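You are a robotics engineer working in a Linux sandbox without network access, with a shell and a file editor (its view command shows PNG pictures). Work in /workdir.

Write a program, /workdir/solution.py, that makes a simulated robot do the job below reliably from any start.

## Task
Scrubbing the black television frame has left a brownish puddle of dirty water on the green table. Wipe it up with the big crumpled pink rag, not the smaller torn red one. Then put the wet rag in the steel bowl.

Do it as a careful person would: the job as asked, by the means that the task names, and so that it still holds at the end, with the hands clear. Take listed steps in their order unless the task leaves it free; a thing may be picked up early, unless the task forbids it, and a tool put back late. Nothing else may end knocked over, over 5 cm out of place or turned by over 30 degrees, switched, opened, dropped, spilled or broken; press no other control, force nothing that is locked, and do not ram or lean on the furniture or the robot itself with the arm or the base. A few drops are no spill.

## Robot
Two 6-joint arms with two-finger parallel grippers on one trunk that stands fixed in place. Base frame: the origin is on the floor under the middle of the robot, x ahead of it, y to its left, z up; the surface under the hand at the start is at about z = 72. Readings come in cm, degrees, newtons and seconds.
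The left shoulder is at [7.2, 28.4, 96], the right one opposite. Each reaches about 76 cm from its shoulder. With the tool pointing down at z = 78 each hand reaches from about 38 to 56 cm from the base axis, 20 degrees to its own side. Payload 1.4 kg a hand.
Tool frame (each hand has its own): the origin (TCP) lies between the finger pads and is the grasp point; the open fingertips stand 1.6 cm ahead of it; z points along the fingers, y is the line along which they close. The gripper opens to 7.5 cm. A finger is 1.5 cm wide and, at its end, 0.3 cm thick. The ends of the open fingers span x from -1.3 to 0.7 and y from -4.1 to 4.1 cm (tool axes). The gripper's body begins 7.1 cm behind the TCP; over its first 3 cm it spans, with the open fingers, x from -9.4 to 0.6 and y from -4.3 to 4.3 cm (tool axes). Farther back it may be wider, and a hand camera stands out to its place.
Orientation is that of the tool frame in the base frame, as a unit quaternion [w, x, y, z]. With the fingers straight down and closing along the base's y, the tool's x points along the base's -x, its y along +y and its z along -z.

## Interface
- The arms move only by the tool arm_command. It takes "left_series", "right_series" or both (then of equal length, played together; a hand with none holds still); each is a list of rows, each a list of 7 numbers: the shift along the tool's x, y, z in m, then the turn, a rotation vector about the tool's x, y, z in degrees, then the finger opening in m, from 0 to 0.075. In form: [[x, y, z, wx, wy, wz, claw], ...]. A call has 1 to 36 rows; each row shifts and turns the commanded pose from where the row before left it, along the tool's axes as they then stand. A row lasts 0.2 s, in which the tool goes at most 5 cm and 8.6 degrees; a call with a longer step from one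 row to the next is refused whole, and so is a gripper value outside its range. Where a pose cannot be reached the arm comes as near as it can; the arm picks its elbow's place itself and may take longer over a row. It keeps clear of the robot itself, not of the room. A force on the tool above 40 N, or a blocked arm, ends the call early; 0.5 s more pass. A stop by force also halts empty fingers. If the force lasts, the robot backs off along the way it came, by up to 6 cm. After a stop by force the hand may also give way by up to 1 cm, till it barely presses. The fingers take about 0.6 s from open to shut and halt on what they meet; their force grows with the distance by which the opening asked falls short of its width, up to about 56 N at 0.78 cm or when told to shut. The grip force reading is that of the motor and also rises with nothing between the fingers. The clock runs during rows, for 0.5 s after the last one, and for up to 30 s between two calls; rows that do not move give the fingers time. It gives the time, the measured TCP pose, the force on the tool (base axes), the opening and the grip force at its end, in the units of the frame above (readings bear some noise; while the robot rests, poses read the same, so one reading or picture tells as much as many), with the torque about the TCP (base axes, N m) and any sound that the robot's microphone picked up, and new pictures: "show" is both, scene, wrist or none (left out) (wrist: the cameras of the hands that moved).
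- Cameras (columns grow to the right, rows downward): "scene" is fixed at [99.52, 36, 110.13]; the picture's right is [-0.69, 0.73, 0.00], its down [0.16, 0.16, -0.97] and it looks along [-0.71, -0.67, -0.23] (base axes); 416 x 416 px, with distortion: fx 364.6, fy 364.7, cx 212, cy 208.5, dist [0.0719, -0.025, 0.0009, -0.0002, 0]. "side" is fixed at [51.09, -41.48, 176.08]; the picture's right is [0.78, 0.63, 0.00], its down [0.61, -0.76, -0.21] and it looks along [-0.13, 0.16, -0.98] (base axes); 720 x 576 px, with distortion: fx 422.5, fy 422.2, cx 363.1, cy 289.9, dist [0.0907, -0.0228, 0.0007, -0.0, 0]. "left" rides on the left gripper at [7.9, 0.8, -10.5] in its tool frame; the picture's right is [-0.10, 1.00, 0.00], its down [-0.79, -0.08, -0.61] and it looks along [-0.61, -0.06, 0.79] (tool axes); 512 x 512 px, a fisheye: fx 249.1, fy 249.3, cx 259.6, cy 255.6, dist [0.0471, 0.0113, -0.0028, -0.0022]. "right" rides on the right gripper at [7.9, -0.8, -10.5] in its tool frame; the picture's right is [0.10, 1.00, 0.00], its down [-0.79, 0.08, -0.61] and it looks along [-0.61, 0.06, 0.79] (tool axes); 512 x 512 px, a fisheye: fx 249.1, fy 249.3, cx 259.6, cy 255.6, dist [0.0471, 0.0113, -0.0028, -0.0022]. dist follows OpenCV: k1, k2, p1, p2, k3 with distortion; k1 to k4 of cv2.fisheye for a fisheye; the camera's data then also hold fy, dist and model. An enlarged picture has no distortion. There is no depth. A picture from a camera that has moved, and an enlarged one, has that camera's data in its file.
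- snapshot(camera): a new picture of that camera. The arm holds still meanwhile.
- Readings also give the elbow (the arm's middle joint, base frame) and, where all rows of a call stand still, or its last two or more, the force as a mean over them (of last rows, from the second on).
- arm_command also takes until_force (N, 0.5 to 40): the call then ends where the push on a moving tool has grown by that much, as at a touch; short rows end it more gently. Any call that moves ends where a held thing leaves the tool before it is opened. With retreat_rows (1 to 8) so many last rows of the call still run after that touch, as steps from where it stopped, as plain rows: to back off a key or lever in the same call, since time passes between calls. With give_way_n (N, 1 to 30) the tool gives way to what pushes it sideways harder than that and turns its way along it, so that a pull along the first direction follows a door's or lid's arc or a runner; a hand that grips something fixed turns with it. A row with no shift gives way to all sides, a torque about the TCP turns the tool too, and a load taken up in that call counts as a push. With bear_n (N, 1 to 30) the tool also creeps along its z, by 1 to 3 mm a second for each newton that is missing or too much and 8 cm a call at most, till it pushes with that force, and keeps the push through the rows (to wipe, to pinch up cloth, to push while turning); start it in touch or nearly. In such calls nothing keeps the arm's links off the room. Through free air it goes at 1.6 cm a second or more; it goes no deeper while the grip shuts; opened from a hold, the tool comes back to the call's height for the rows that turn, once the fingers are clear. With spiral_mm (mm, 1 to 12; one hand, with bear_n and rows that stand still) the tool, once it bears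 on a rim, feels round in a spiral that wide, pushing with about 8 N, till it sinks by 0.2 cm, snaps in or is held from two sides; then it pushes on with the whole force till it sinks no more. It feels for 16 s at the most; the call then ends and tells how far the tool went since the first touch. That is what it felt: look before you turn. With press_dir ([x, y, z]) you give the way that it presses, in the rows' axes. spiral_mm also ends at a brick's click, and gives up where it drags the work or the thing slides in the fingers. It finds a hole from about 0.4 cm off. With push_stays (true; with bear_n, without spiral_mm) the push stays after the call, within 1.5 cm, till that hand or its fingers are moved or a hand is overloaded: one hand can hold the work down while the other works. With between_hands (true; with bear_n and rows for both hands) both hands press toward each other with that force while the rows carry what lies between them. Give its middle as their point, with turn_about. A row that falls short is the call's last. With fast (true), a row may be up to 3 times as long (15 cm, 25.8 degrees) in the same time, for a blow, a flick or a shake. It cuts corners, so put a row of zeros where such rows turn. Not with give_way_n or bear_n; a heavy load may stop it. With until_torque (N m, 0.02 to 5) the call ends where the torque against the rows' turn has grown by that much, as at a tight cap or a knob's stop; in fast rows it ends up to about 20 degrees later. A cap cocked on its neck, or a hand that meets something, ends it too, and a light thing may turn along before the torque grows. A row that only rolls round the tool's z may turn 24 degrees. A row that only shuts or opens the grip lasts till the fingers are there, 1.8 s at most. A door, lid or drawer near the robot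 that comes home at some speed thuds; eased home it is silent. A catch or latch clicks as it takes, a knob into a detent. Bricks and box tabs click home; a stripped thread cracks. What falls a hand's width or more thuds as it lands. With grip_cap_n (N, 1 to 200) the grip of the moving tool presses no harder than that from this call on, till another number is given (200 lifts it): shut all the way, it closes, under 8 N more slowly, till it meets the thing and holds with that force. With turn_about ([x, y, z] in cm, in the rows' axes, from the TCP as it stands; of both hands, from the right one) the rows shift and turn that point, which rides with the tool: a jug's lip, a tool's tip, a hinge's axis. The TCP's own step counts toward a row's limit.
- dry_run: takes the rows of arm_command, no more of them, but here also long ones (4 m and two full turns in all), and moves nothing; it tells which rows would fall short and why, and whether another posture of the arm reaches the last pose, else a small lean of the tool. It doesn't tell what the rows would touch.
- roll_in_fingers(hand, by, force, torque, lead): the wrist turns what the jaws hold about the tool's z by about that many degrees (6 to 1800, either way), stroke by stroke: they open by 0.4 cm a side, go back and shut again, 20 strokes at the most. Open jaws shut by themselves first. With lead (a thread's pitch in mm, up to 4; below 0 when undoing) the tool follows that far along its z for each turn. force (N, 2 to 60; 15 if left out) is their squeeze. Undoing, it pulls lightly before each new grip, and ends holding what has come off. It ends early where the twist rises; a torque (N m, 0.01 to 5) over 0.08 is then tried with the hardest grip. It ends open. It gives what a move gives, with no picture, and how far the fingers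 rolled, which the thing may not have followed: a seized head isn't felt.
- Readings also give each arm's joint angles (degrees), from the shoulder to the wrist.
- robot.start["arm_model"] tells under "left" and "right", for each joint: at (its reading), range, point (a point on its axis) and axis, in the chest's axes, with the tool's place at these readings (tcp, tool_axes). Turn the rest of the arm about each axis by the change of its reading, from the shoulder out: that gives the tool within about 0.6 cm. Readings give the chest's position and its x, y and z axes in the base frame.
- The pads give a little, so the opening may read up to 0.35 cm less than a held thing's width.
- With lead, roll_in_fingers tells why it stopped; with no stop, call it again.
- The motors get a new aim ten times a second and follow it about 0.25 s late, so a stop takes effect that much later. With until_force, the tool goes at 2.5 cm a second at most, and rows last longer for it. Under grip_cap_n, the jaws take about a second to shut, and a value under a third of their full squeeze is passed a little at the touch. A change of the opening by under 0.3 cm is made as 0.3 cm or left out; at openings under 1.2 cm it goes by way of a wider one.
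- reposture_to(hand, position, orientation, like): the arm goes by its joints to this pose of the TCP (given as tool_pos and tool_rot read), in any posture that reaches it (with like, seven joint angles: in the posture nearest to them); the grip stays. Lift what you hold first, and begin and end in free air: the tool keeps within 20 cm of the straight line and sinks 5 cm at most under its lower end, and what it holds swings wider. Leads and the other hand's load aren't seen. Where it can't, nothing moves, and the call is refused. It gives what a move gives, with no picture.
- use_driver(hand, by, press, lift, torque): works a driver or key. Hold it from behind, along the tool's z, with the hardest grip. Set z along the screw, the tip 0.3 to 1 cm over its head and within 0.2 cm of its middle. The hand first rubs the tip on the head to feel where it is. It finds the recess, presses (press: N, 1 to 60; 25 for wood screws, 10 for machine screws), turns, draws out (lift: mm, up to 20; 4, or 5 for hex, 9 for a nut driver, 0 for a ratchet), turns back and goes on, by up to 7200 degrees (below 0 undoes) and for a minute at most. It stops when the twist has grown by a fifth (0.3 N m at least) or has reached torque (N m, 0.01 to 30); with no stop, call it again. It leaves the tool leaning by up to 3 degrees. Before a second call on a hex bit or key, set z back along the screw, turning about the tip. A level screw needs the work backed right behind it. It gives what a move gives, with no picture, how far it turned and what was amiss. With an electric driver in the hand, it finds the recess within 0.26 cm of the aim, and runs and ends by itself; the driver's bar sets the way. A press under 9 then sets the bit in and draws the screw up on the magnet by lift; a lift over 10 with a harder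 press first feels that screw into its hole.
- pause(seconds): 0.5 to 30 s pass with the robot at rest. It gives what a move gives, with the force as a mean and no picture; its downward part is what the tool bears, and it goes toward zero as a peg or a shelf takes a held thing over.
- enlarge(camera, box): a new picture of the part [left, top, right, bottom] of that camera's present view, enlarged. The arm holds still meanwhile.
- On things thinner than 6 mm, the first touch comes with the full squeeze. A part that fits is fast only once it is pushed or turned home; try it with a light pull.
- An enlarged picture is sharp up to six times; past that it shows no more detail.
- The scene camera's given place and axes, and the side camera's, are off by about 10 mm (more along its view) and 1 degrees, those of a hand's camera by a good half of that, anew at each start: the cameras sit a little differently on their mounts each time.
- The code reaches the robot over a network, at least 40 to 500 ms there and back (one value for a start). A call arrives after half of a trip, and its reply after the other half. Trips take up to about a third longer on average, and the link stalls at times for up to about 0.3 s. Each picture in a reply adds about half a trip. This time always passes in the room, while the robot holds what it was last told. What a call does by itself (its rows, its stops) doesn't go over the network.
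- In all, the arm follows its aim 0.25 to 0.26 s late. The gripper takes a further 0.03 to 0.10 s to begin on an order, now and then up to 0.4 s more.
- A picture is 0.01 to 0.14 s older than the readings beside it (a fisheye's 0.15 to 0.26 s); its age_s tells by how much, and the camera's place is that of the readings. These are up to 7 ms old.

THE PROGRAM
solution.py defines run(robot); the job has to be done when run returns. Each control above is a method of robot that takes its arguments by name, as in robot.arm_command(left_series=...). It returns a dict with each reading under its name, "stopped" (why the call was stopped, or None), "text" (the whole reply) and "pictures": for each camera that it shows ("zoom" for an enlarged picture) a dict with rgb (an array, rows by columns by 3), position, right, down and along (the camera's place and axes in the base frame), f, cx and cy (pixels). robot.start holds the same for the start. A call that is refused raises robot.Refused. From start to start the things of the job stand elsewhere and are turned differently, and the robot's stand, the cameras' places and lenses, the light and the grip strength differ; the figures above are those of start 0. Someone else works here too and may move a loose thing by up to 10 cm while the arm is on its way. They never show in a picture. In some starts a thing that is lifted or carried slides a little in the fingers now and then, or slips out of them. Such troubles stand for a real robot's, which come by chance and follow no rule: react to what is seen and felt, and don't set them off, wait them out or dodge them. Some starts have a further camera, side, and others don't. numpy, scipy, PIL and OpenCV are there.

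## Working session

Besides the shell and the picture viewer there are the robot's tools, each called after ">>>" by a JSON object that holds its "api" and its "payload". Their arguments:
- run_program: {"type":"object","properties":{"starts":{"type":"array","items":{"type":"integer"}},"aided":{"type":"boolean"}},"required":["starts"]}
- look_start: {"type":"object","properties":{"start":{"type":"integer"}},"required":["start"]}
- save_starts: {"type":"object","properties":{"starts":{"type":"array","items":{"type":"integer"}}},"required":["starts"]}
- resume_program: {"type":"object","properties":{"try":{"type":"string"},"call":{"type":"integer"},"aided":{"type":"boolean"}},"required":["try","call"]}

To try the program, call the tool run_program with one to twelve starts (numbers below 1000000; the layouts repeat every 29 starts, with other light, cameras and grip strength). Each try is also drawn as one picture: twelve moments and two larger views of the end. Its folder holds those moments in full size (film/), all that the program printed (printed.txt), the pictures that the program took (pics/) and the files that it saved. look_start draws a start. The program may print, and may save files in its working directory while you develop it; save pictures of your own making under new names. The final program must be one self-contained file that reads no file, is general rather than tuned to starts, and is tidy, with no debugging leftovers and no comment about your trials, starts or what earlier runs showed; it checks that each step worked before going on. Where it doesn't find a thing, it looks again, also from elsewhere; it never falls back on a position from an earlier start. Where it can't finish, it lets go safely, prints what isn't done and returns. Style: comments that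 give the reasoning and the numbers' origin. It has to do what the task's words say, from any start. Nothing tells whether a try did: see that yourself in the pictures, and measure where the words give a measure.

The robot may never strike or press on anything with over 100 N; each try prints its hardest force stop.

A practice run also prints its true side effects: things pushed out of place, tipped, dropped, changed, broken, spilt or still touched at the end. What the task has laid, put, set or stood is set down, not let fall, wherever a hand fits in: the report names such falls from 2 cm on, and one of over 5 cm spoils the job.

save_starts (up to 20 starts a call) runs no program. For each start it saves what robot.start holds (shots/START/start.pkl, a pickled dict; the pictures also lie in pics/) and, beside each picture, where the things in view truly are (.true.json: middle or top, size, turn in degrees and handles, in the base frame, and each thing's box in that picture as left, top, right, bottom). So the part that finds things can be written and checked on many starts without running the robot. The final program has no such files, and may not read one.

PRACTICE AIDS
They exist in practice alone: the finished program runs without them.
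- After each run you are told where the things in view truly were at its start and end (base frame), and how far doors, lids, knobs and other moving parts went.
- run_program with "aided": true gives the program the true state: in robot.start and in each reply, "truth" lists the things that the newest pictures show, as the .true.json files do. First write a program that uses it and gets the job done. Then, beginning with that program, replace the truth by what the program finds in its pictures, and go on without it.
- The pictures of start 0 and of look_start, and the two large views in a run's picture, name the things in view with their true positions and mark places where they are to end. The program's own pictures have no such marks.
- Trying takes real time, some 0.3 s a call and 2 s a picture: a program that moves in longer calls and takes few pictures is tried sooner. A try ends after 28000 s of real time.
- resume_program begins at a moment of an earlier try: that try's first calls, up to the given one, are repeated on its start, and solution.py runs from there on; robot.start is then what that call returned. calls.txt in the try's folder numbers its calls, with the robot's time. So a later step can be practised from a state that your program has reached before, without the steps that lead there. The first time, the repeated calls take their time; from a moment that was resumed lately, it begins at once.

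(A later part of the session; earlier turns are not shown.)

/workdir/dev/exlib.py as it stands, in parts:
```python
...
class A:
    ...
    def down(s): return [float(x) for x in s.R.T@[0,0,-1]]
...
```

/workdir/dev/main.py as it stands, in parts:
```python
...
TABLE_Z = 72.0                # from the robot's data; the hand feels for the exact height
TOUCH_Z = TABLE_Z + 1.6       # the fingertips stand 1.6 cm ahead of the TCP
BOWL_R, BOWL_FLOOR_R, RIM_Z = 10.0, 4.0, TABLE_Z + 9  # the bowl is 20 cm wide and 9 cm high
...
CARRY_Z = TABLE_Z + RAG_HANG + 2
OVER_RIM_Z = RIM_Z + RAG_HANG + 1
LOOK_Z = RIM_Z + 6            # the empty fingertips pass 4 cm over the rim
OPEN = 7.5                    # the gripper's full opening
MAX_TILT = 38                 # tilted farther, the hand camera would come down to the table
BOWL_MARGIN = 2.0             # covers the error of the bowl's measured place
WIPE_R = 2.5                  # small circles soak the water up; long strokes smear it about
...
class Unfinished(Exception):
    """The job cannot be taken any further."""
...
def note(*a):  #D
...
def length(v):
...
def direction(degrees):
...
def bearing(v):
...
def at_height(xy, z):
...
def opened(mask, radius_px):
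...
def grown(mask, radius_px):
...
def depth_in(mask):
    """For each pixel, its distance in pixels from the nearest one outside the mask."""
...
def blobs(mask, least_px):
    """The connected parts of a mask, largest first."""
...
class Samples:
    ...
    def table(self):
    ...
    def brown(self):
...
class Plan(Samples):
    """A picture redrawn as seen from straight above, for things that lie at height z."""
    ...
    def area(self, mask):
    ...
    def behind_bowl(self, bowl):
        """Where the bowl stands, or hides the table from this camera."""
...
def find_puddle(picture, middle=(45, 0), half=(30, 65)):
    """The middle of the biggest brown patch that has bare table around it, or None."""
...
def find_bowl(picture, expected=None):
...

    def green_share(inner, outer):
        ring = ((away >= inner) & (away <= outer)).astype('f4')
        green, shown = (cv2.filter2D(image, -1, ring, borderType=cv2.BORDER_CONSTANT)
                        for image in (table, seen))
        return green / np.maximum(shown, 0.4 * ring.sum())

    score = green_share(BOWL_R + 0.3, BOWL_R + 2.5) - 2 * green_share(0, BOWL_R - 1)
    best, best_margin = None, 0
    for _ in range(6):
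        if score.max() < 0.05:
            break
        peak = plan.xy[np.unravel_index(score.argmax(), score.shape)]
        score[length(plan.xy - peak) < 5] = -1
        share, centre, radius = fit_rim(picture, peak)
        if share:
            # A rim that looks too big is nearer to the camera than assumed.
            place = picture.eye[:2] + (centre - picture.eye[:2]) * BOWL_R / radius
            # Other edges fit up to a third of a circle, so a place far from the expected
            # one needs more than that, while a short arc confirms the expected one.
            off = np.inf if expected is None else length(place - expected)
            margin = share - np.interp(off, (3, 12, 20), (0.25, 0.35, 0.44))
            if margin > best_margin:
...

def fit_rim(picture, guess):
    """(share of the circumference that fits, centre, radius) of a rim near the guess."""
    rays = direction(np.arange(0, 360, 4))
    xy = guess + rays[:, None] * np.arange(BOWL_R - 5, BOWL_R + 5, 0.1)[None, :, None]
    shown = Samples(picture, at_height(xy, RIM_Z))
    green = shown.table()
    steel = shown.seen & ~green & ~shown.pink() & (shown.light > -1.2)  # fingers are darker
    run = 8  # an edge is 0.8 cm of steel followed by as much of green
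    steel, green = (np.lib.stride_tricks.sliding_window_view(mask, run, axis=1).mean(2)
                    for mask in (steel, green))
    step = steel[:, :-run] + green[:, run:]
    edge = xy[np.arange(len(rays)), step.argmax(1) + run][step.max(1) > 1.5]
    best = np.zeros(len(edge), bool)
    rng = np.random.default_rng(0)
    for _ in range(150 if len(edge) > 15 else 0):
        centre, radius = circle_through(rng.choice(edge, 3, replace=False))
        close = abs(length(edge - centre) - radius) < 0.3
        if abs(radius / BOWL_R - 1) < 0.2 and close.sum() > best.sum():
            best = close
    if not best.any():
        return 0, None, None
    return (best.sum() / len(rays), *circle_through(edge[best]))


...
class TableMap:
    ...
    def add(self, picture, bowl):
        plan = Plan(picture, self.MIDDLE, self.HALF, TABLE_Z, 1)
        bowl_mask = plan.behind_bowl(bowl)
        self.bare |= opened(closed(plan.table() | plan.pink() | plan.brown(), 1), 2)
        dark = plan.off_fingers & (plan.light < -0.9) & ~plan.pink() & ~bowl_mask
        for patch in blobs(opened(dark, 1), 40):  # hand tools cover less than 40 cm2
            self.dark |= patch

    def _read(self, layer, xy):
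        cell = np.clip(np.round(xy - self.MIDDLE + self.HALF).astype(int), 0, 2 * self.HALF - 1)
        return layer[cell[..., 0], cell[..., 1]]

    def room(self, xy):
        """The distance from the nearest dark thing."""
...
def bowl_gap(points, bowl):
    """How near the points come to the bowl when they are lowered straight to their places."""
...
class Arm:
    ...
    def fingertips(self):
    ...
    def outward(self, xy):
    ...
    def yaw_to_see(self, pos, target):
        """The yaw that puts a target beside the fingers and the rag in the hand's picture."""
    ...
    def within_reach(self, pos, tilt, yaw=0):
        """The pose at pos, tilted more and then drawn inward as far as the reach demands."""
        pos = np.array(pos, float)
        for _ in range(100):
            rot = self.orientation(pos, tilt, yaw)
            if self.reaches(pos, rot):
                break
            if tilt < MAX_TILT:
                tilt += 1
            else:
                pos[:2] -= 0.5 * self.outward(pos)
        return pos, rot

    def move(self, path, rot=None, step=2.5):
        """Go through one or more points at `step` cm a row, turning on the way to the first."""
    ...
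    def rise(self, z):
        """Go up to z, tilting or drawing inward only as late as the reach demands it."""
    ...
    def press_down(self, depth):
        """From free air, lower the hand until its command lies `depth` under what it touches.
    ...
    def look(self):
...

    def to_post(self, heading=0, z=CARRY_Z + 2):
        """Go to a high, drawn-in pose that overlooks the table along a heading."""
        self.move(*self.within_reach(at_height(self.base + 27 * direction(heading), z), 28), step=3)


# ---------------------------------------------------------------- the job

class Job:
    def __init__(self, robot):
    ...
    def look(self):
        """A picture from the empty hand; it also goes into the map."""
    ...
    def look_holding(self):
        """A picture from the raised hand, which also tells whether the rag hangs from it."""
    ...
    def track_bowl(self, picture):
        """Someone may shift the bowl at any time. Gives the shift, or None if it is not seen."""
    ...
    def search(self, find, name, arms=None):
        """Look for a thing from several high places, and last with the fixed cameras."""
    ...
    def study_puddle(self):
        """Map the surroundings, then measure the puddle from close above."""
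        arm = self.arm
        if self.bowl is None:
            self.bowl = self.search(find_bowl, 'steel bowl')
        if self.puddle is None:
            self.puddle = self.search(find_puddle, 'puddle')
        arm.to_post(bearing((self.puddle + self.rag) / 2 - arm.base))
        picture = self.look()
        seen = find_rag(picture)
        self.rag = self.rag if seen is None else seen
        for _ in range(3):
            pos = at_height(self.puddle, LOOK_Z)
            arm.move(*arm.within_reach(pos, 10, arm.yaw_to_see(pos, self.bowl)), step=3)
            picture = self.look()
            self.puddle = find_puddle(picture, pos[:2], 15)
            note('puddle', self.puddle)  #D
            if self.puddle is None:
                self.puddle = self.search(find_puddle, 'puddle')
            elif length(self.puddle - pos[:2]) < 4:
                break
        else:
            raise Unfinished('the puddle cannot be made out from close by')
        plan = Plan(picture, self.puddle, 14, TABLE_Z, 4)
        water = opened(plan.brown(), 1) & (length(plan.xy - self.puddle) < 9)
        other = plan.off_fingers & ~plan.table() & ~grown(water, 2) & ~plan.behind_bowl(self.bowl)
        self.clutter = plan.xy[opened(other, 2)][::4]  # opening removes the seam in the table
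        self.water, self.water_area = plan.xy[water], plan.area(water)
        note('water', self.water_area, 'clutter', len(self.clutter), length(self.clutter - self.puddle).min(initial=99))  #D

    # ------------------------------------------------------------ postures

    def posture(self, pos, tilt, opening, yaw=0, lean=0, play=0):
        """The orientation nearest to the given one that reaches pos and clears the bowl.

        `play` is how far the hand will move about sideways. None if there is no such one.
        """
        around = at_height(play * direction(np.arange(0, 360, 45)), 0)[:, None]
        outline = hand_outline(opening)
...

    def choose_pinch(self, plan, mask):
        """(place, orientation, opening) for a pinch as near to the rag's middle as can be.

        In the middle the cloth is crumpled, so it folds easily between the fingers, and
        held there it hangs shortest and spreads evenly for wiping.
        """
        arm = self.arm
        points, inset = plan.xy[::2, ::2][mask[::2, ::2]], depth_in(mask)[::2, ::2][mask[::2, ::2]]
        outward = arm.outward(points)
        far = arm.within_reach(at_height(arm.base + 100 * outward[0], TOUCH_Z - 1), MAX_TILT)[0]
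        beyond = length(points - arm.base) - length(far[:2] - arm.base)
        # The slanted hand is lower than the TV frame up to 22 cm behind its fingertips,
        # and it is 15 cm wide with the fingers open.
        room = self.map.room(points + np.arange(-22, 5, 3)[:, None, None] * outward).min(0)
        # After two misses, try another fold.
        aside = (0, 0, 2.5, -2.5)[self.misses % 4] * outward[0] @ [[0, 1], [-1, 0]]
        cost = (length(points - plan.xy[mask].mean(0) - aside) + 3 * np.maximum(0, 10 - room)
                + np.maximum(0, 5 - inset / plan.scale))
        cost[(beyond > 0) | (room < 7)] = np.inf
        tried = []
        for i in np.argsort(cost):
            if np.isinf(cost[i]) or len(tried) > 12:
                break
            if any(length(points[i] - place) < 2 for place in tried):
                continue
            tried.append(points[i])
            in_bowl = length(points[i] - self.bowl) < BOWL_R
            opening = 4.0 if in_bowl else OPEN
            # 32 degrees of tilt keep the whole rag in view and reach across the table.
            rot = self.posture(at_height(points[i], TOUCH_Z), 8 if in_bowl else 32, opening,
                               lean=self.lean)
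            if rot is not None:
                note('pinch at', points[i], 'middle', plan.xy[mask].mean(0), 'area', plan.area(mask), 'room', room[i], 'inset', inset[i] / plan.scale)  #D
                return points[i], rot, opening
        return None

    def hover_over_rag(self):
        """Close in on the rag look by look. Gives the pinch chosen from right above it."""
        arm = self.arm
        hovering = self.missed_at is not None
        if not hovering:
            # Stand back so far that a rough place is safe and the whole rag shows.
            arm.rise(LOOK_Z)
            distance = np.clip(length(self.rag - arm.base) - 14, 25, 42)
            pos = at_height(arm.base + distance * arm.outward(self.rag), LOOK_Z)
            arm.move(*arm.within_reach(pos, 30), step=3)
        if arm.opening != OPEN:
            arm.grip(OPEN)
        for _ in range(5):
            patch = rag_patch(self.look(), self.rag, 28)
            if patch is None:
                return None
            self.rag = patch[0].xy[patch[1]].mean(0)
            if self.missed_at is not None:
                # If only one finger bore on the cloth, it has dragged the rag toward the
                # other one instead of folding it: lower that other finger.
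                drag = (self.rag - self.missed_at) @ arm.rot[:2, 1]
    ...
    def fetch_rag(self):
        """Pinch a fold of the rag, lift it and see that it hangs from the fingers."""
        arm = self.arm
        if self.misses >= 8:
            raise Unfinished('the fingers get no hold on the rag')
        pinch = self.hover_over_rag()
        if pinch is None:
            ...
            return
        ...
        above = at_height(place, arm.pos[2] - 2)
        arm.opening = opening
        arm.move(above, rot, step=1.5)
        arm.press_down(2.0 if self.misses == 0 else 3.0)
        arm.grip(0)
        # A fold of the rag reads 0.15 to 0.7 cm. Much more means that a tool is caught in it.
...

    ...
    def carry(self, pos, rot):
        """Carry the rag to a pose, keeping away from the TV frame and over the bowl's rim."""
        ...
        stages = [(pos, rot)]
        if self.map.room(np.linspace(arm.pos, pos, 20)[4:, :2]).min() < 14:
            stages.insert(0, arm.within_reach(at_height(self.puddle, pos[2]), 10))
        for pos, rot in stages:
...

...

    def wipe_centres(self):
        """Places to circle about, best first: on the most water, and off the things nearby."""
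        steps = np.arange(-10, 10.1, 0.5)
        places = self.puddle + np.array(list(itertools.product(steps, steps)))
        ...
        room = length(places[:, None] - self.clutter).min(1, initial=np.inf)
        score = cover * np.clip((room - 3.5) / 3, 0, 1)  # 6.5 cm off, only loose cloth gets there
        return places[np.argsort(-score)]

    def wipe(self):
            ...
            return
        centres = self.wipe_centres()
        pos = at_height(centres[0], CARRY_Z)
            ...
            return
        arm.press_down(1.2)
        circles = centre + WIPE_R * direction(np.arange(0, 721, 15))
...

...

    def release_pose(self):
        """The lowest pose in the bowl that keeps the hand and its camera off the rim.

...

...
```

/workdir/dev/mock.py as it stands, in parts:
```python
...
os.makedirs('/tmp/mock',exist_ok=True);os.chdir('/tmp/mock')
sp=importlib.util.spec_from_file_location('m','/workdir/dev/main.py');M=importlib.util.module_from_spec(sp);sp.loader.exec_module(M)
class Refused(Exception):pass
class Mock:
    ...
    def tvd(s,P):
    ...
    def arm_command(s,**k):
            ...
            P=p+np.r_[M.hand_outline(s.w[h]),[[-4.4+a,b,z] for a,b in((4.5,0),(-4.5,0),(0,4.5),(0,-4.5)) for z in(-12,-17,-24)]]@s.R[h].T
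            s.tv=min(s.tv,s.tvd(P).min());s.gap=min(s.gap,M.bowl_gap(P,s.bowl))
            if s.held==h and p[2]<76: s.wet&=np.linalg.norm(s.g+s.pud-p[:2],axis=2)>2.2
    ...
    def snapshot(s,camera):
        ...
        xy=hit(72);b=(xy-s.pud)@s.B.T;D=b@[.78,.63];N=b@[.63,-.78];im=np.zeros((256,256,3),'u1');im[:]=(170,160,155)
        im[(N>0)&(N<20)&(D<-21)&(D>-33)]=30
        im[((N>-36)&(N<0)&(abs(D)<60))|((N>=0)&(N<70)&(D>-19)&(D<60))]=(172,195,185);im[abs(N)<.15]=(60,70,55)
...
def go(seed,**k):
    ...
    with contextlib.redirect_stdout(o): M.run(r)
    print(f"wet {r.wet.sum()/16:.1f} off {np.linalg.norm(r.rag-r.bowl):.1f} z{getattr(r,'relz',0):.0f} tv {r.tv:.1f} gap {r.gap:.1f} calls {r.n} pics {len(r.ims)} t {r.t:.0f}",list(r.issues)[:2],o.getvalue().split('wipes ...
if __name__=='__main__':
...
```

```bash
cd /workdir; python3 - <<'E'
s=open('dev/mock.py').read()
s=s.replace("s.tv=min(s.tv,s.tvd(P).min());","s.tvat=(np.round(p-[*s.pud,0]),int(s.tvd(P).argmin()),round(s.t)) if s.tvd(P).min()<s.tv else s.tvat;s.tv=min(s.tv,s.tvd(P).min());")
s=s.replace("tv {r.tv:.1f}","tv {r.tv:.1f} {r.tvat if r.tv<4 else ''}")
open('dev/mock.py','w').write(s)
E
cat > dev/ed.py <<'E'
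s=open('/workdir/dev/main.py').read()
def rep(a,b):
    global s
    assert s.count(a)>=1,a
    s=s.replace(a,b)
def between(a,b,new):
    global s
    i=s.index(a);j=s.index(b,i);s=s[:i]+new+s[j:]
def save(): open('/workdir/dev/main.py','w').write(s)
E
cd dev; python3 - <<'E'
from ed import *
between("    best, best_margin = None, 0\n","        share, centre, radius = fit_rim",'''    guesses = [] if expected is None else [expected]
    while len(guesses) < 6 and score.max() > 0.05:
        guesses.append(plan.xy[np.unravel_index(score.argmax(), score.shape)])
        score[length(plan.xy - guesses[-1]) < 5] = -1
    best, best_margin = None, 0
    for guess in guesses:
''')
rep("fit_rim(picture, peak)","fit_rim(picture, guess)")
rep("100 * outward[0], TOUCH_Z - 1)","100 * outward[0], TOUCH_Z + 3)")
rep("for _ in range(100):","for _ in range(200):")
save()
E
cd ..; python3 dev/mock.py 1 6 8 22 14 | cut -c1-150;  grep -E "pinch|lookout|view|inspect|SEARCH" /tmp/mock/log.txt | head;  python3 dev/mock.py 3; grep -E "puddle|wipe at|view|inspect|SEARCH" /tmp/mock/log.txt | head -12
```

```text
1 {} wet 0.0 off 0.1 z77 tv 3.4 (array([ 18., -17.,  79.]), 23, 14) gap 2.9 calls 29 pics 14 t 72 []  w 1 
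6 {} wet 0.0 off 0.3 z77 tv 0.4 (array([ 15., -11.,  81.]), 23, 13) gap 2.8 calls 34 pics 15 t 83 []  w 1 
8 {} wet 0.0 off 0.7 z77 tv 2.0 (array([ 16., -14.,  81.]), 23, 12) gap 1.1 calls 39 pics 18 t 102 []  w 2 
22 {} wet 0.2 off 0.6 z77 tv 0.0 (array([ 4., 11., 86.]), 22, 12) gap 2.6 calls 29 pics 14 t 75 []  w 1 
14 {} wet 0.0 off 0.4 z77 tv 0.0 (array([ 3., 11., 85.]), 23, 12) gap 2.8 calls 30 pics 14 t 74 []  w 1 
pinch at [68.57 39.71] middle [69.99 44.44] area 217.0 room 9.39 inset 3.5
pinch at [68.99 37.44] middle [72.06 43.45] area 229.25 room 10.19 inset 1.8
view shift [34.04 28.44 95.  ] [-0.63  0.9 ]
inspect [34.04 28.44 95.  ] area 0.0 judged 0.97
3 {} wet 10.0 off 0.9 z77 tv 7.6  gap 2.3 calls 85 pics 33 t 245 [] Not done: the puddle is not wiped up.  w 7 
puddle [ 44.76 -28.87]
view shift [ 49.42 -46.25  95.  ] [-0.61 -1.21]
wipe at [ 43.26 -28.87] extra 0
inspect [ 49.42 -46.25  95.  ] area 10.98 judged 0.97
wipe at [ 44.76 -31.37] extra 0
inspect [ 49.42 -46.25  95.  ] area 9.08 judged 0.97
wipe at [ 43.76 -29.87] extra 0
inspect [ 49.42 -46.25  95.  ] area 8.98 judged 0.97
wipe at [ 43.76 -29.87] extra 0
inspect [ 49.42 -46.25  95.  ] area 8.98 judged 0.97
wipe at [ 43.76 -29.87] extra 0
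inspect [ 49.42 -46.25  95.  ] area 8.98 judged 0.97
```

```bash
cd /workdir/dev; python3 - <<'E'
from ed import *
between("    def to_post(self","\n\n# ---------------------------------------------------------------- the job",'''    def to_post(self, heading=0, z=CARRY_Z + 2, tilt=28):
        """Go to a high, drawn-in pose that overlooks the table along a heading."""
        pos = at_height(self.base + 27 * direction(heading), z)
        self.move(*self.within_reach(pos, tilt), step=3)
''')
rep("arm.to_post(bearing((self.puddle + self.rag) / 2 - arm.base))","arm.opening = NARROW\n        arm.to_post(bearing((self.puddle + self.rag) / 2 - arm.base), tilt=MAX_TILT)")
rep("MAX_TILT = 38 ","NARROW = 2.0                  # opening on the way: the hand is then 10 cm wide, not 15\nMAX_TILT = 38 ")
between("        # The slanted hand is lower","        # After two misses",'''        spare = self.spare_room(points, OPEN)
''')
rep("3 * np.maximum(0, 10 - room)","3 * np.maximum(0, 4 - spare)")
rep("(room < 7)","(spare < 1.5)")
rep("'room', room[i]","'spare', spare[i]")
rep("    def choose_pinch(self",'''    def spare_room(self, places, opening):
        """How far the slanted hand stays from dark things when it reaches out to places."""
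        # It is lower than the TV frame up to 22 cm behind the fingertips. There the wrist
        # is 10 cm wide; the fingers' bases make it wider at the front.
        behind = np.arange(-4, 23, 2)
        half_width = np.where(behind < 6, max(5, opening / 2 + 3.8), 5)
        line = places - behind[:, None, None] * self.arm.outward(places)
        return (self.map.room(line) - half_width[:, None]).min(0)

    def choose_pinch(self''')
between("            # Stand back so far","        for _ in range(5):",'''            # Stand 13 cm back, so that all of the rag shows and its rough place does no
            # harm, and swing aside as far as it takes to pass the TV frame.
            arm.rise(LOOK_Z)
            away = self.rag - arm.base
            swings = np.array(sorted(range(-14, 15), key=abs))
            places = arm.base + max(length(away) - 13, 25) * direction(bearing(away) + swings)
            place = places[np.minimum(self.spare_room(places, NARROW), 6).argmax()]
            arm.opening = NARROW
            arm.move(*arm.within_reach(at_height(place, LOOK_Z), MAX_TILT - 2), step=3)
''')
rep("""        arm.opening = opening
        arm.move(above, rot, step=1.5)
""","""        arm.move(above, rot, step=1.5)
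        arm.opening = opening  # the fingers take 0.6 s to open, the way down is longer
""")
rep("""        score = cover * np.clip((room - 3.5) / 3, 0, 1)  # 6.5 cm off, only loose cloth gets there
""","""        # 6.5 cm off, only loose cloth brushes a thing. Go nearer only for water that stays.
        keep_off = max(6.5 - 1.2 * self.wipes, 3)
        score = cover * np.clip(1 + (room - keep_off) / 3, 0, 1)
""")
between("        for _ in range(6):\n            self.carry(","    def release_pose",'''        searched = False
        for _ in range(6):
            self.carry(*arm.within_reach(at_height(self.bowl, OVER_RIM_Z), 18))
            picture = self.look_holding()
            shift = self.track_bowl(picture)
            # From this height the rag can hide most of the rim. Then a look from the side
            # has to do; the rim shows again as the hand comes down.
            if not self.holding or (searched if shift is None else shift < 3):
                return
            if shift is None:
                self.bowl, searched = self.search(find_bowl, 'steel bowl'), True
        raise Unfinished('the bowl does not stay in one place')

''')
save()
E
cd ..; (python3 dev/mock.py 0 1 2 3 4 5 6 7 8 9 10 11 12 13 14 & python3 dev/mock.py 15 16 17 18 19 20 21 22 23 24 25 26 27 28 >/tmp/o2; wait; cat /tmp/o2) 2>&1 | cut -c1-170
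```

```text
0 {} wet 1.2 off 0.1 z77 tv 6.9  gap 3.0 calls 30 pics 14 t 78 []  w 1 
1 {} wet 0.0 off 0.1 z77 tv 6.1  gap 2.9 calls 31 pics 14 t 76 []  w 1 
2 {} wet 0.0 off 0.2 z77 tv 3.7 (array([ 12., -13.,  78.]), 23, 17) gap 3.0 calls 42 pics 17 t 109 []  w 2 
3 {} wet 0.0 off 0.9 z77 tv 8.5  gap 2.3 calls 49 pics 21 t 135 []  w 3 
4 {} wet 1.1 off 0.3 z77 tv 7.0  gap 2.8 calls 29 pics 14 t 72 []  w 1 
5 {} wet 0.0 off 0.4 z77 tv 5.1  gap 2.7 calls 42 pics 17 t 110 []  w 2 
6 {} wet 0.0 off 0.3 z77 tv 2.1 (array([14., -9., 85.]), 23, 12) gap 2.8 calls 34 pics 15 t 83 []  w 1 
7 {} wet 0.4 off 0.1 z77 tv 5.5  gap 3.0 calls 30 pics 14 t 76 []  w 1 
8 {} wet 0.0 off 0.7 z77 tv 3.9 (array([ 17., -17.,  78.]), 23, 16) gap 1.0 calls 40 pics 19 t 102 []  w 2 
9 {} wet 0.6 off 0.3 z77 tv 5.3  gap 2.5 calls 27 pics 14 t 73 []  w 1 
10 {} wet 0.0 off 0.6 z77 tv 3.9 (array([ 17., -17.,  78.]), 23, 15) gap 1.5 calls 44 pics 18 t 109 []  w 2 
11 {} /workdir/dev/main.py:433: RuntimeWarning: invalid value encountered in arccos
  note(' ', self.hand[0], 't', float(self.reply['time_s']), 'cmd', self.pos, 'tilt', float(np.degrees(np.arccos(-self.rot[2, 2]))), 'off', self.measured()[0] - self.pos, 
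wet 39.2 off 48.5 z0 tv 6.8  gap 11.2 calls 28 pics 18 t 79 [] Giving up: the fingers get no hold on the rag. Not done: the puddle is not wiped up. Not done: the rag is n
12 {} wet 0.0 off 0.1 z77 tv 6.3  gap 3.0 calls 31 pics 14 t 79 []  w 1 
13 {} wet 0.2 off 0.9 z77 tv 10.1  gap 2.3 calls 60 pics 22 t 154 []  w 3 SEARCH
14 {} wet 0.0 off 0.4 z77 tv 4.5  gap 2.8 calls 30 pics 14 t 73 []  w 1 
15 {} wet 0.0 off 0.7 z77 tv 5.1  gap 1.4 calls 40 pics 17 t 105 []  w 2 
16 {} wet 0.0 off 0.2 z77 tv 5.3  gap 2.9 calls 29 pics 14 t 72 []  w 1 
17 {} wet 0.5 off 0.5 z77 tv 3.9 (array([ 12., -13.,  78.]), 23, 15) gap 2.7 calls 32 pics 14 t 78 []  w 1 
18 {} wet 0.0 off 0.2 z77 tv 8.8  gap 3.0 calls 37 pics 17 t 101 []  w 2 
19 {} wet 0.0 off 0.2 z77 tv 6.1  gap 3.0 calls 31 pics 15 t 77 []  w 1 
20 {} wet 39.2 off 52.6 z0 tv 8.1  gap 12.1 calls 28 pics 18 t 78 [] Giving up: the fingers get no hold on the rag. Not done: the puddle is not wiped up. Not done: the ra
21 {} wet 39.2 off 52.3 z0 tv 4.9  gap 12.0 calls 28 pics 18 t 80 [] Giving up: the fingers get no hold on the rag. Not done: the puddle is not wiped up. Not done: the ra
22 {} wet 0.2 off 0.6 z77 tv 2.9 (array([17., 16., 82.]), 55, 13) gap 2.6 calls 29 pics 14 t 75 []  w 1 
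23 {} wet 39.2 off 56.6 z0 tv 6.6  gap 15.0 calls 44 pics 26 t 108 [] Giving up: the fingers get no hold on the rag. Not done: the puddle is not wiped up. Not done: the r
24 {} wet 0.4 off 0.6 z77 tv 4.2  gap 2.4 calls 29 pics 14 t 75 []  w 1 
25 {} wet 0.9 off 0.2 z77 tv 6.4  gap 2.9 calls 30 pics 14 t 77 []  w 1 
26 {} wet 0.5 off 0.9 z77 tv 7.0  gap -3.7 calls 40 pics 18 t 110 []  w 2 
27 {} wet 0.3 off 0.3 z77 tv 6.9  gap 2.8 calls 28 pics 14 t 71 []  w 1 
28 {} wet 1.2 off 0.4 z77 tv 4.9  gap 2.7 calls 31 pics 14 t 78 []  w 1 
```

```bash
cd /workdir; python3 - <<'E'
s=open('dev/mock.py').read()
s=s.replace("s.gap=min(s.gap,M.bowl_gap(P,s.bowl))","g=M.bowl_gap(P,s.bowl);s.gapat=(np.round(p-[*s.bowl,0]),round(s.t)) if g<s.gap else s.gapat;s.gap=min(s.gap,g)")
s=s.replace("gap {r.gap:.1f}","gap {r.gap:.1f} {r.gapat if r.gap<1.5 else ''}")
open('dev/mock.py','w').write(s)
E
python3 dev/mock.py 26; grep -vE "holding|rim" /tmp/mock/log.txt | cut -c1-70 | sed -n 18,48p; python3 dev/mock.py 6; grep -vE "holding|rim" /tmp/mock/log.txt | cut -c1-110 | sed -n 1,18p;  python3 dev/mock.py 8
```

```text
26 {} wet 0.5 off 0.9 z77 tv 7.0  gap -3.7 (array([10., -4., 74.]), 45) calls 40 pics 18 t 110 []  w 2 
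pinch at [ 59.69 -47.63] middle [ 59. -48.] area 213.5 spare 3.79 inse
  r t 18.8 cmd [ 59.69 -47.63  79.  ] tilt 32.0 off [-0.   0.   0.3] F
  r t 20.8 cmd [ 59.69 -47.63  71.6 ] tilt 32.0 off [-0.    0.    2.51
  r t 22.0 cmd [ 59.69 -47.63  71.6 ] tilt 32.0 off [-0.    0.    2.51
  r t 24.8 cmd [ 59.69 -47.63  95.  ] tilt 32.0 off [-0.   0.   0.3] F
  r t 28.2 cmd [ 44.51 -26.44  95.  ] tilt 10.0 off [-0.  -0.   0.3] F
  r t 30.6 cmd [ 49.16 -43.83  95.  ] tilt 7.0 off [-0.  -0.   0.3] F 
bowl [ 31.05 -18.96] shift 2.0
view shift [ 49.16 -43.83  95.  ] [0.09 1.86]
  r t 33.4 cmd [ 44.51 -26.44  95.  ] tilt 10.0 off [-0.  -0.   0.3] F
  r t 36.0 cmd [ 43.01 -26.44  95.  ] tilt 10.0 off [ 0.  -0.   0.3] F
bowl [ 28.72 -18.41] shift 2.39
posture -4 5.17 0
wipe at [ 43.01 -26.44] extra 0
  r t 39.0 cmd [ 43.01 -26.44  85.  ] tilt 4.0 off [ 0.  -0.   0.3] F 
bowl [ 30.57 -20.55] shift 2.82
  r t 42.2 cmd [ 43.01 -26.44  72.4 ] tilt 4.0 off [ 0.   -0.    1.71]
  r t 50.2 cmd [ 45.51 -26.44  72.4 ] tilt 4.0 off [-4.27  1.77  1.71]
  r t 54.0 cmd [ 45.51 -26.44  72.4 ] tilt 4.0 off [ 0.   -0.    1.71]
  r t 55.8 cmd [ 45.51 -26.44  84.  ] tilt 4.0 off [ 0.  -0.   0.3] F 
  r t 57.6 cmd [ 45.51 -26.44  95.  ] tilt 2.0 off [ 0.  -0.   0.3] F 
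  r t 58.8 cmd [ 44.51 -26.44  95.  ] tilt 10.0 off [ 0.  -0.   0.3] F
  r t 61.2 cmd [ 49.16 -43.83  95.  ] tilt 7.0 off [-0.  -0.   0.3] F 
bowl [ 31.08 -19.13] shift 1.51
inspect [ 49.16 -43.83  95.  ] area 16.41 judged 0.97
  r t 64.0 cmd [ 44.51 -26.44  95.  ] tilt 10.0 off [ 0.  -0.   0.3] F
  r t 66.6 cmd [ 45.51 -28.44  95.  ] tilt 10.0 off [ 0.  -0.   0.3] F
bowl [ 30.25 -19.78] shift 1.06
posture 0 38.16 0
wipe at [ 45.51 -28.44] extra 0
  r t 68.8 cmd [ 45.51 -28.44  85.  ] tilt nan off [ 0.  -0.   0.3] F 
6 {} wet 0.0 off 0.3 z77 tv 2.1 (array([14., -9., 85.]), 23, 12) gap 2.8  calls 34 pics 15 t 83 []  w 1 
bearings [ 67.5  -48.37] [ 52.83 -27.75] [37.74 -8.83]
  l t 3.2 cmd [33. 30. 97.] tilt 28.0 off [0.  0.  0.3] F 0 w 7.5 0 
  r t 5.2 cmd [ 32.71 -33.97  97.  ] tilt 38.0 off [ 0.  -0.   0.3] F 0 w 2.0 0 
bowl [ 34.96 -10.22] shift 3.1
  r t 8.4 cmd [ 52.83 -27.75  87.  ] tilt 10.0 off [0.  0.  0.3] F 0 w 2.0 0 
bowl [ 36.53 -11.5 ] shift 2.02
puddle [ 54.56 -28.19]
water 40.06 clutter 72 5.62
  r t 11.6 cmd [ 66.38 -33.47  87.  ] tilt 36.0 off [0.  0.  0.3] F 0 w 2.0 0 
posture 38 0 0
pinch at [ 68.21 -42.14] middle [ 71.92 -50.08] area 325.75 spare 2.8 inset 1.8
  r t 13.8 cmd [ 67.72 -42.04  81.  ] tilt 38.0 off [ 0.  -0.   0.3] F 0 w 2.0 0 
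posture 38 0 0
pinch at [ 67.92 -42.08] middle [ 70.34 -49.71] area 311.25 spare 2.0 inset 2.0
  r t 15.4 cmd [ 67.92 -42.08  79.  ] tilt 38.0 off [ 0.  -0.   0.3] F 0 w 2.0 0 
  r t 17.4 cmd [ 67.92 -42.08  71.6 ] tilt 38.0 off [ 0.  -0.   1.7] F 0 w 7.5 0 
  r t 18.4 cmd [ 67.92 -42.08  71.  ] tilt 38.0 off [ 0.  -0.   2.3] F 0 w 7.5 0 
  r t 19.6 cmd [ 67.92 -42.08  71.  ] tilt 38.0 off [ 0.  -0.   2.3] F 0 w 0.3 0 
8 {} wet 0.0 off 0.7 z77 tv 3.9 (array([ 17., -17.,  78.]), 23, 16) gap 1.0 (array([  3., -16.,  74.]), 40) calls 40 pics 19 t 102 []  w 2 /workdir/dev/main.py:433: RuntimeWarning: invalid value encountered in arccos
  note(' ', self.hand[0], 't', float(self.reply['time_s']), 'cmd', self.pos, 'tilt', float(np.degrees(np.arccos(-self.rot[2, 2]))), 'off', self.measured()[0] - self.pos, 'F', self.reading('force'), 'w', self.reading('width'), self.reading('gripper_force'), *[x for x in self.reply['text'].split('\n') if not x.startswith(('left_', 'right_', 'time_s', 'chest', 'right joints', 'left joints', 'stops so far'))])  #D
```

```bash
cd /workdir/dev; python3 - <<'E'
from ed import *
rep("np.arccos(-self.rot[2, 2]))), 'off'","np.arccos(-.99999 * self.rot[2, 2]))), 'off'")
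between("        for patch in blobs(opened(dark, 1), 40)","    def _read",'''        for patch in blobs(opened(dark, 1), 40):  # hand tools cover less than 40 cm2
            # What rises to the camera's height hides the table far out; a crate on the
            # floor shows only close below it.
            if length(plan.xy[patch] - plan.eye[:2]).max() > 35:
                self.dark |= patch

''')
between("            swings = np.array(sorted","            arm.opening = NARROW\n            arm.move(*arm.within_reach(at_height(place, LOOK_Z)",'''            swings = np.arange(-12, 13)
            ways = direction(bearing(away) + swings)
            spare = self.spare_room(arm.base + length(away) * ways, NARROW)
            way = ways[(np.minimum(spare, 6) - abs(swings) / 4).argmax()]
            place = arm.base + np.clip(length(away) - 13, 25, 50) * way
''')
between("        points, inset = plan.xy","        tried = []",'''        seen, inset = plan.xy[::2, ::2][mask[::2, ::2]], depth_in(mask)[::2, ::2][mask[::2, ::2]]
        outward = arm.outward(seen)
        far = arm.within_reach(at_height(arm.base + 80 * outward[0], TOUCH_Z + 3), MAX_TILT)[0]
        beyond = np.maximum(0, length(seen - arm.base) - length(far[:2] - arm.base))
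        points = seen - beyond[:, None] * outward
        spare = self.spare_room(points, OPEN)
        # After two misses, try another fold.
        aside = (0, 0, 2.5, -2.5)[self.misses % 4] * outward[0] @ [[0, 1], [-1, 0]]
        cost = (length(points - plan.xy[mask].mean(0) - aside) + 3 * np.maximum(0, 4 - spare)
                + np.maximum(0, 5 - inset / plan.scale) + 3 * beyond)
        cost[(beyond > 8) | (spare < 1.5)] = np.inf
''')
between("        plan = Plan(picture, self.puddle, 14, TABLE_Z, 4)","        note('water'",'''        plan = Plan(picture, self.puddle, 14, TABLE_Z, 4)
        water = opened(plan.brown(), 1) & (length(plan.xy - self.puddle) < 9)
        other = plan.off_fingers & ~plan.table() & ~grown(water, 2) & ~plan.behind_bowl(self.bowl)
        shift = self.puddle_shift()
        self.puddle = self.puddle + shift
        self.clutter = plan.xy[opened(other, 2)][::4] + shift  # opening removes the table's seam
        self.water, self.water_area = plan.xy[water] + shift, plan.area(water)
''')
rep("    # ------------------------------------------------------------ postures",'''    def puddle_shift(self):
        """The correction from a look at half the height, which halves the readings' error."""
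        arm = self.arm
        pos = at_height(self.puddle, TABLE_Z + 8)
        rot = self.posture(pos, 10, NARROW, arm.yaw_to_see(pos, self.bowl), play=3)
        if rot is None:
            return 0
        arm.move(pos, rot)
        seen = find_puddle(arm.look(), self.puddle, 12)
        arm.rise(LOOK_Z)
        note('puddle low', seen)  #D
        return 0 if seen is None or length(seen - self.puddle) > 3 else seen - self.puddle

    # ------------------------------------------------------------ postures''')
rep("""        if self.map.room(np.linspace(arm.pos, pos, 20)[4:, :2]).min() < 14:
""","""        room = self.map.room(np.linspace(arm.pos, pos, 20)[:, :2])
        if room.min() < min(14, room[0] - 1.5, room[-1] - 1.5):
""")
between("    def wipe_centres(self):","        steps = np.arange(-10",'''    def wipe_centre(self):
        """The place to circle about: on the most water, and off the things nearby."""
''')
rep("        return places[np.argsort(-score)]\n","""        return places[score.argmax()]

    def wiping_pose(self, centre):
        \"\"\"(centre, orientation), moved off the bowl if that stands too near.\"\"\"
        yaw = self.arm.yaw_to_see(centre, self.bowl)
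        for extra in range(9):
            place = centre + extra * direction(bearing(centre - self.bowl))
            rot = self.posture(at_height(place, TOUCH_Z), 10, 0, yaw, play=WIPE_R)
            if rot is not None:
                note('wipe at', place, 'extra', extra)  #D
                return place, rot
        raise Unfinished('the bowl leaves no room to wipe')
""")
between("        centres = self.wipe_centres()","        arm.press_down(1.2)",'''        wanted = self.wipe_centre()
        self.carry(*arm.within_reach(at_height(wanted, CARRY_Z), 10,
                                     arm.yaw_to_see(wanted, self.bowl)))
        self.track_bowl(self.look_holding())
        if not self.holding:
            return
        # Just over the rim's height, a bowl that stands near is measured best.
        centre, rot = self.wiping_pose(wanted)
        arm.move(at_height(centre, RIM_Z + 5), rot)
        for _ in range(3):
            if (self.track_bowl(arm.look()) or 0) < 1.5:
                break
        centre, rot = self.wiping_pose(wanted)
        arm.move(at_height(centre, RIM_Z + 2), rot)
''')
save()
s=open('mock.py').read()
s=s.replace("im[(N>0)&(N<20)&(D<-21)&(D>-33)]=30","b2=(hit(25)-s.pud)@s.B.T;D2=b2@[.78,.63];N2=b2@[.63,-.78];im[(N2>-20)&(N2<25)&(D2<-10)&(D2>-45)]=30")
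open('mock.py','w').write(s)
E
cd ..; (python3 dev/mock.py 0 1 2 3 4 5 6 7 8 9 10 11 12 13 14 & python3 dev/mock.py 15 16 17 18 19 20 21 22 23 24 25 26 27 28 >/tmp/o2; wait; cat /tmp/o2) 2>&1 | cut -c1-170
```

```text
0 {} wet 1.1 off 0.1 z77 tv 9.3  gap 3.0  calls 31 pics 15 t 77 []  w 1 
1 {} wet 0.1 off 0.1 z77 tv 8.7  gap 2.9  calls 32 pics 15 t 76 []  w 1 
2 {} wet 1.6 off 0.2 z77 tv 10.8  gap 3.0  calls 32 pics 15 t 77 []  w 1 
3 {} wet 0.0 off 1.1 z77 tv 7.2  gap 2.1  calls 49 pics 25 t 134 []  w 3 SEARCH
4 {} wet 0.0 off 0.2 z77 tv 8.0  gap 2.8  calls 42 pics 18 t 104 []  w 2 
5 {} wet 0.0 off 0.4 z77 tv 8.1  gap 2.8  calls 43 pics 18 t 105 []  w 2 
6 {} wet 0.0 off 0.3 z77 tv 8.5  gap 2.8  calls 33 pics 16 t 78 []  w 1 
7 {} wet 0.4 off 0.1 z77 tv 9.6  gap 3.0  calls 32 pics 15 t 78 []  w 1 
8 {} wet 0.0 off 0.7 z77 tv 6.7  gap 1.6  calls 39 pics 18 t 99 []  w 2 
9 {} wet 0.6 off 0.3 z77 tv 8.0  gap 2.6  calls 29 pics 15 t 74 []  w 1 
10 {} wet 0.0 off 0.5 z77 tv 7.0  gap 1.7  calls 44 pics 18 t 105 []  w 2 
11 {} wet 0.0 off 0.3 z77 tv 10.2  gap 2.9  calls 33 pics 15 t 82 []  w 1 
12 {} wet 0.0 off 0.1 z77 tv 9.0  gap 3.0  calls 32 pics 15 t 78 []  w 1 
13 {} wet 0.0 off 0.9 z77 tv 11.4  gap 2.3  calls 57 pics 23 t 143 []  w 3 SEARCH
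14 {} wet 0.0 off 0.3 z77 tv 4.0 (array([16., 12., 81.]), 55, 16) gap 2.9  calls 32 pics 15 t 77 []  w 1 
15 {} wet 0.0 off 0.7 z77 tv 7.8  gap 2.2  calls 43 pics 18 t 107 []  w 2 
16 {} wet 0.2 off 0.2 z77 tv 9.0  gap 2.9  calls 32 pics 15 t 76 []  w 1 
17 {} wet 0.5 off 0.5 z77 tv 11.6  gap 2.7  calls 32 pics 15 t 76 []  w 1 
18 {} wet 0.0 off 0.3 z77 tv 8.2  gap 2.9  calls 40 pics 18 t 103 []  w 2 
19 {} wet 0.0 off 0.2 z77 tv 8.2  gap 3.0  calls 31 pics 15 t 75 []  w 1 
20 {} wet 0.0 off 0.2 z77 tv 11.1  gap 3.0  calls 30 pics 15 t 76 []  w 1 
21 {} wet 0.0 off 0.4 z77 tv 10.5  gap 2.8  calls 32 pics 15 t 77 []  w 1 
22 {} wet 0.0 off 0.6 z77 tv 2.5 (array([10., 13., 86.]), 17, 15) gap 2.6  calls 31 pics 18 t 80 []  w 1 SEARCH
23 {} wet 0.7 off 0.2 z77 tv 10.4  gap 2.9  calls 34 pics 15 t 79 []  w 1 
24 {} wet 0.7 off 0.6 z77 tv 9.3  gap 1.9  calls 30 pics 15 t 73 []  w 1 
25 {} wet 0.8 off 0.2 z77 tv 8.1  gap 2.9  calls 31 pics 15 t 76 []  w 1 
26 {} wet 0.0 off 0.8 z77 tv 7.2  gap 0.8 (array([10., -5., 74.]), 43) calls 38 pics 18 t 103 []  w 2 
27 {} wet 0.5 off 0.4 z77 tv 9.4  gap 2.7  calls 31 pics 15 t 75 []  w 1 
28 {} wet 0.8 off 0.4 z77 tv 7.8  gap 2.7  calls 31 pics 15 t 76 []  w 1 
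```

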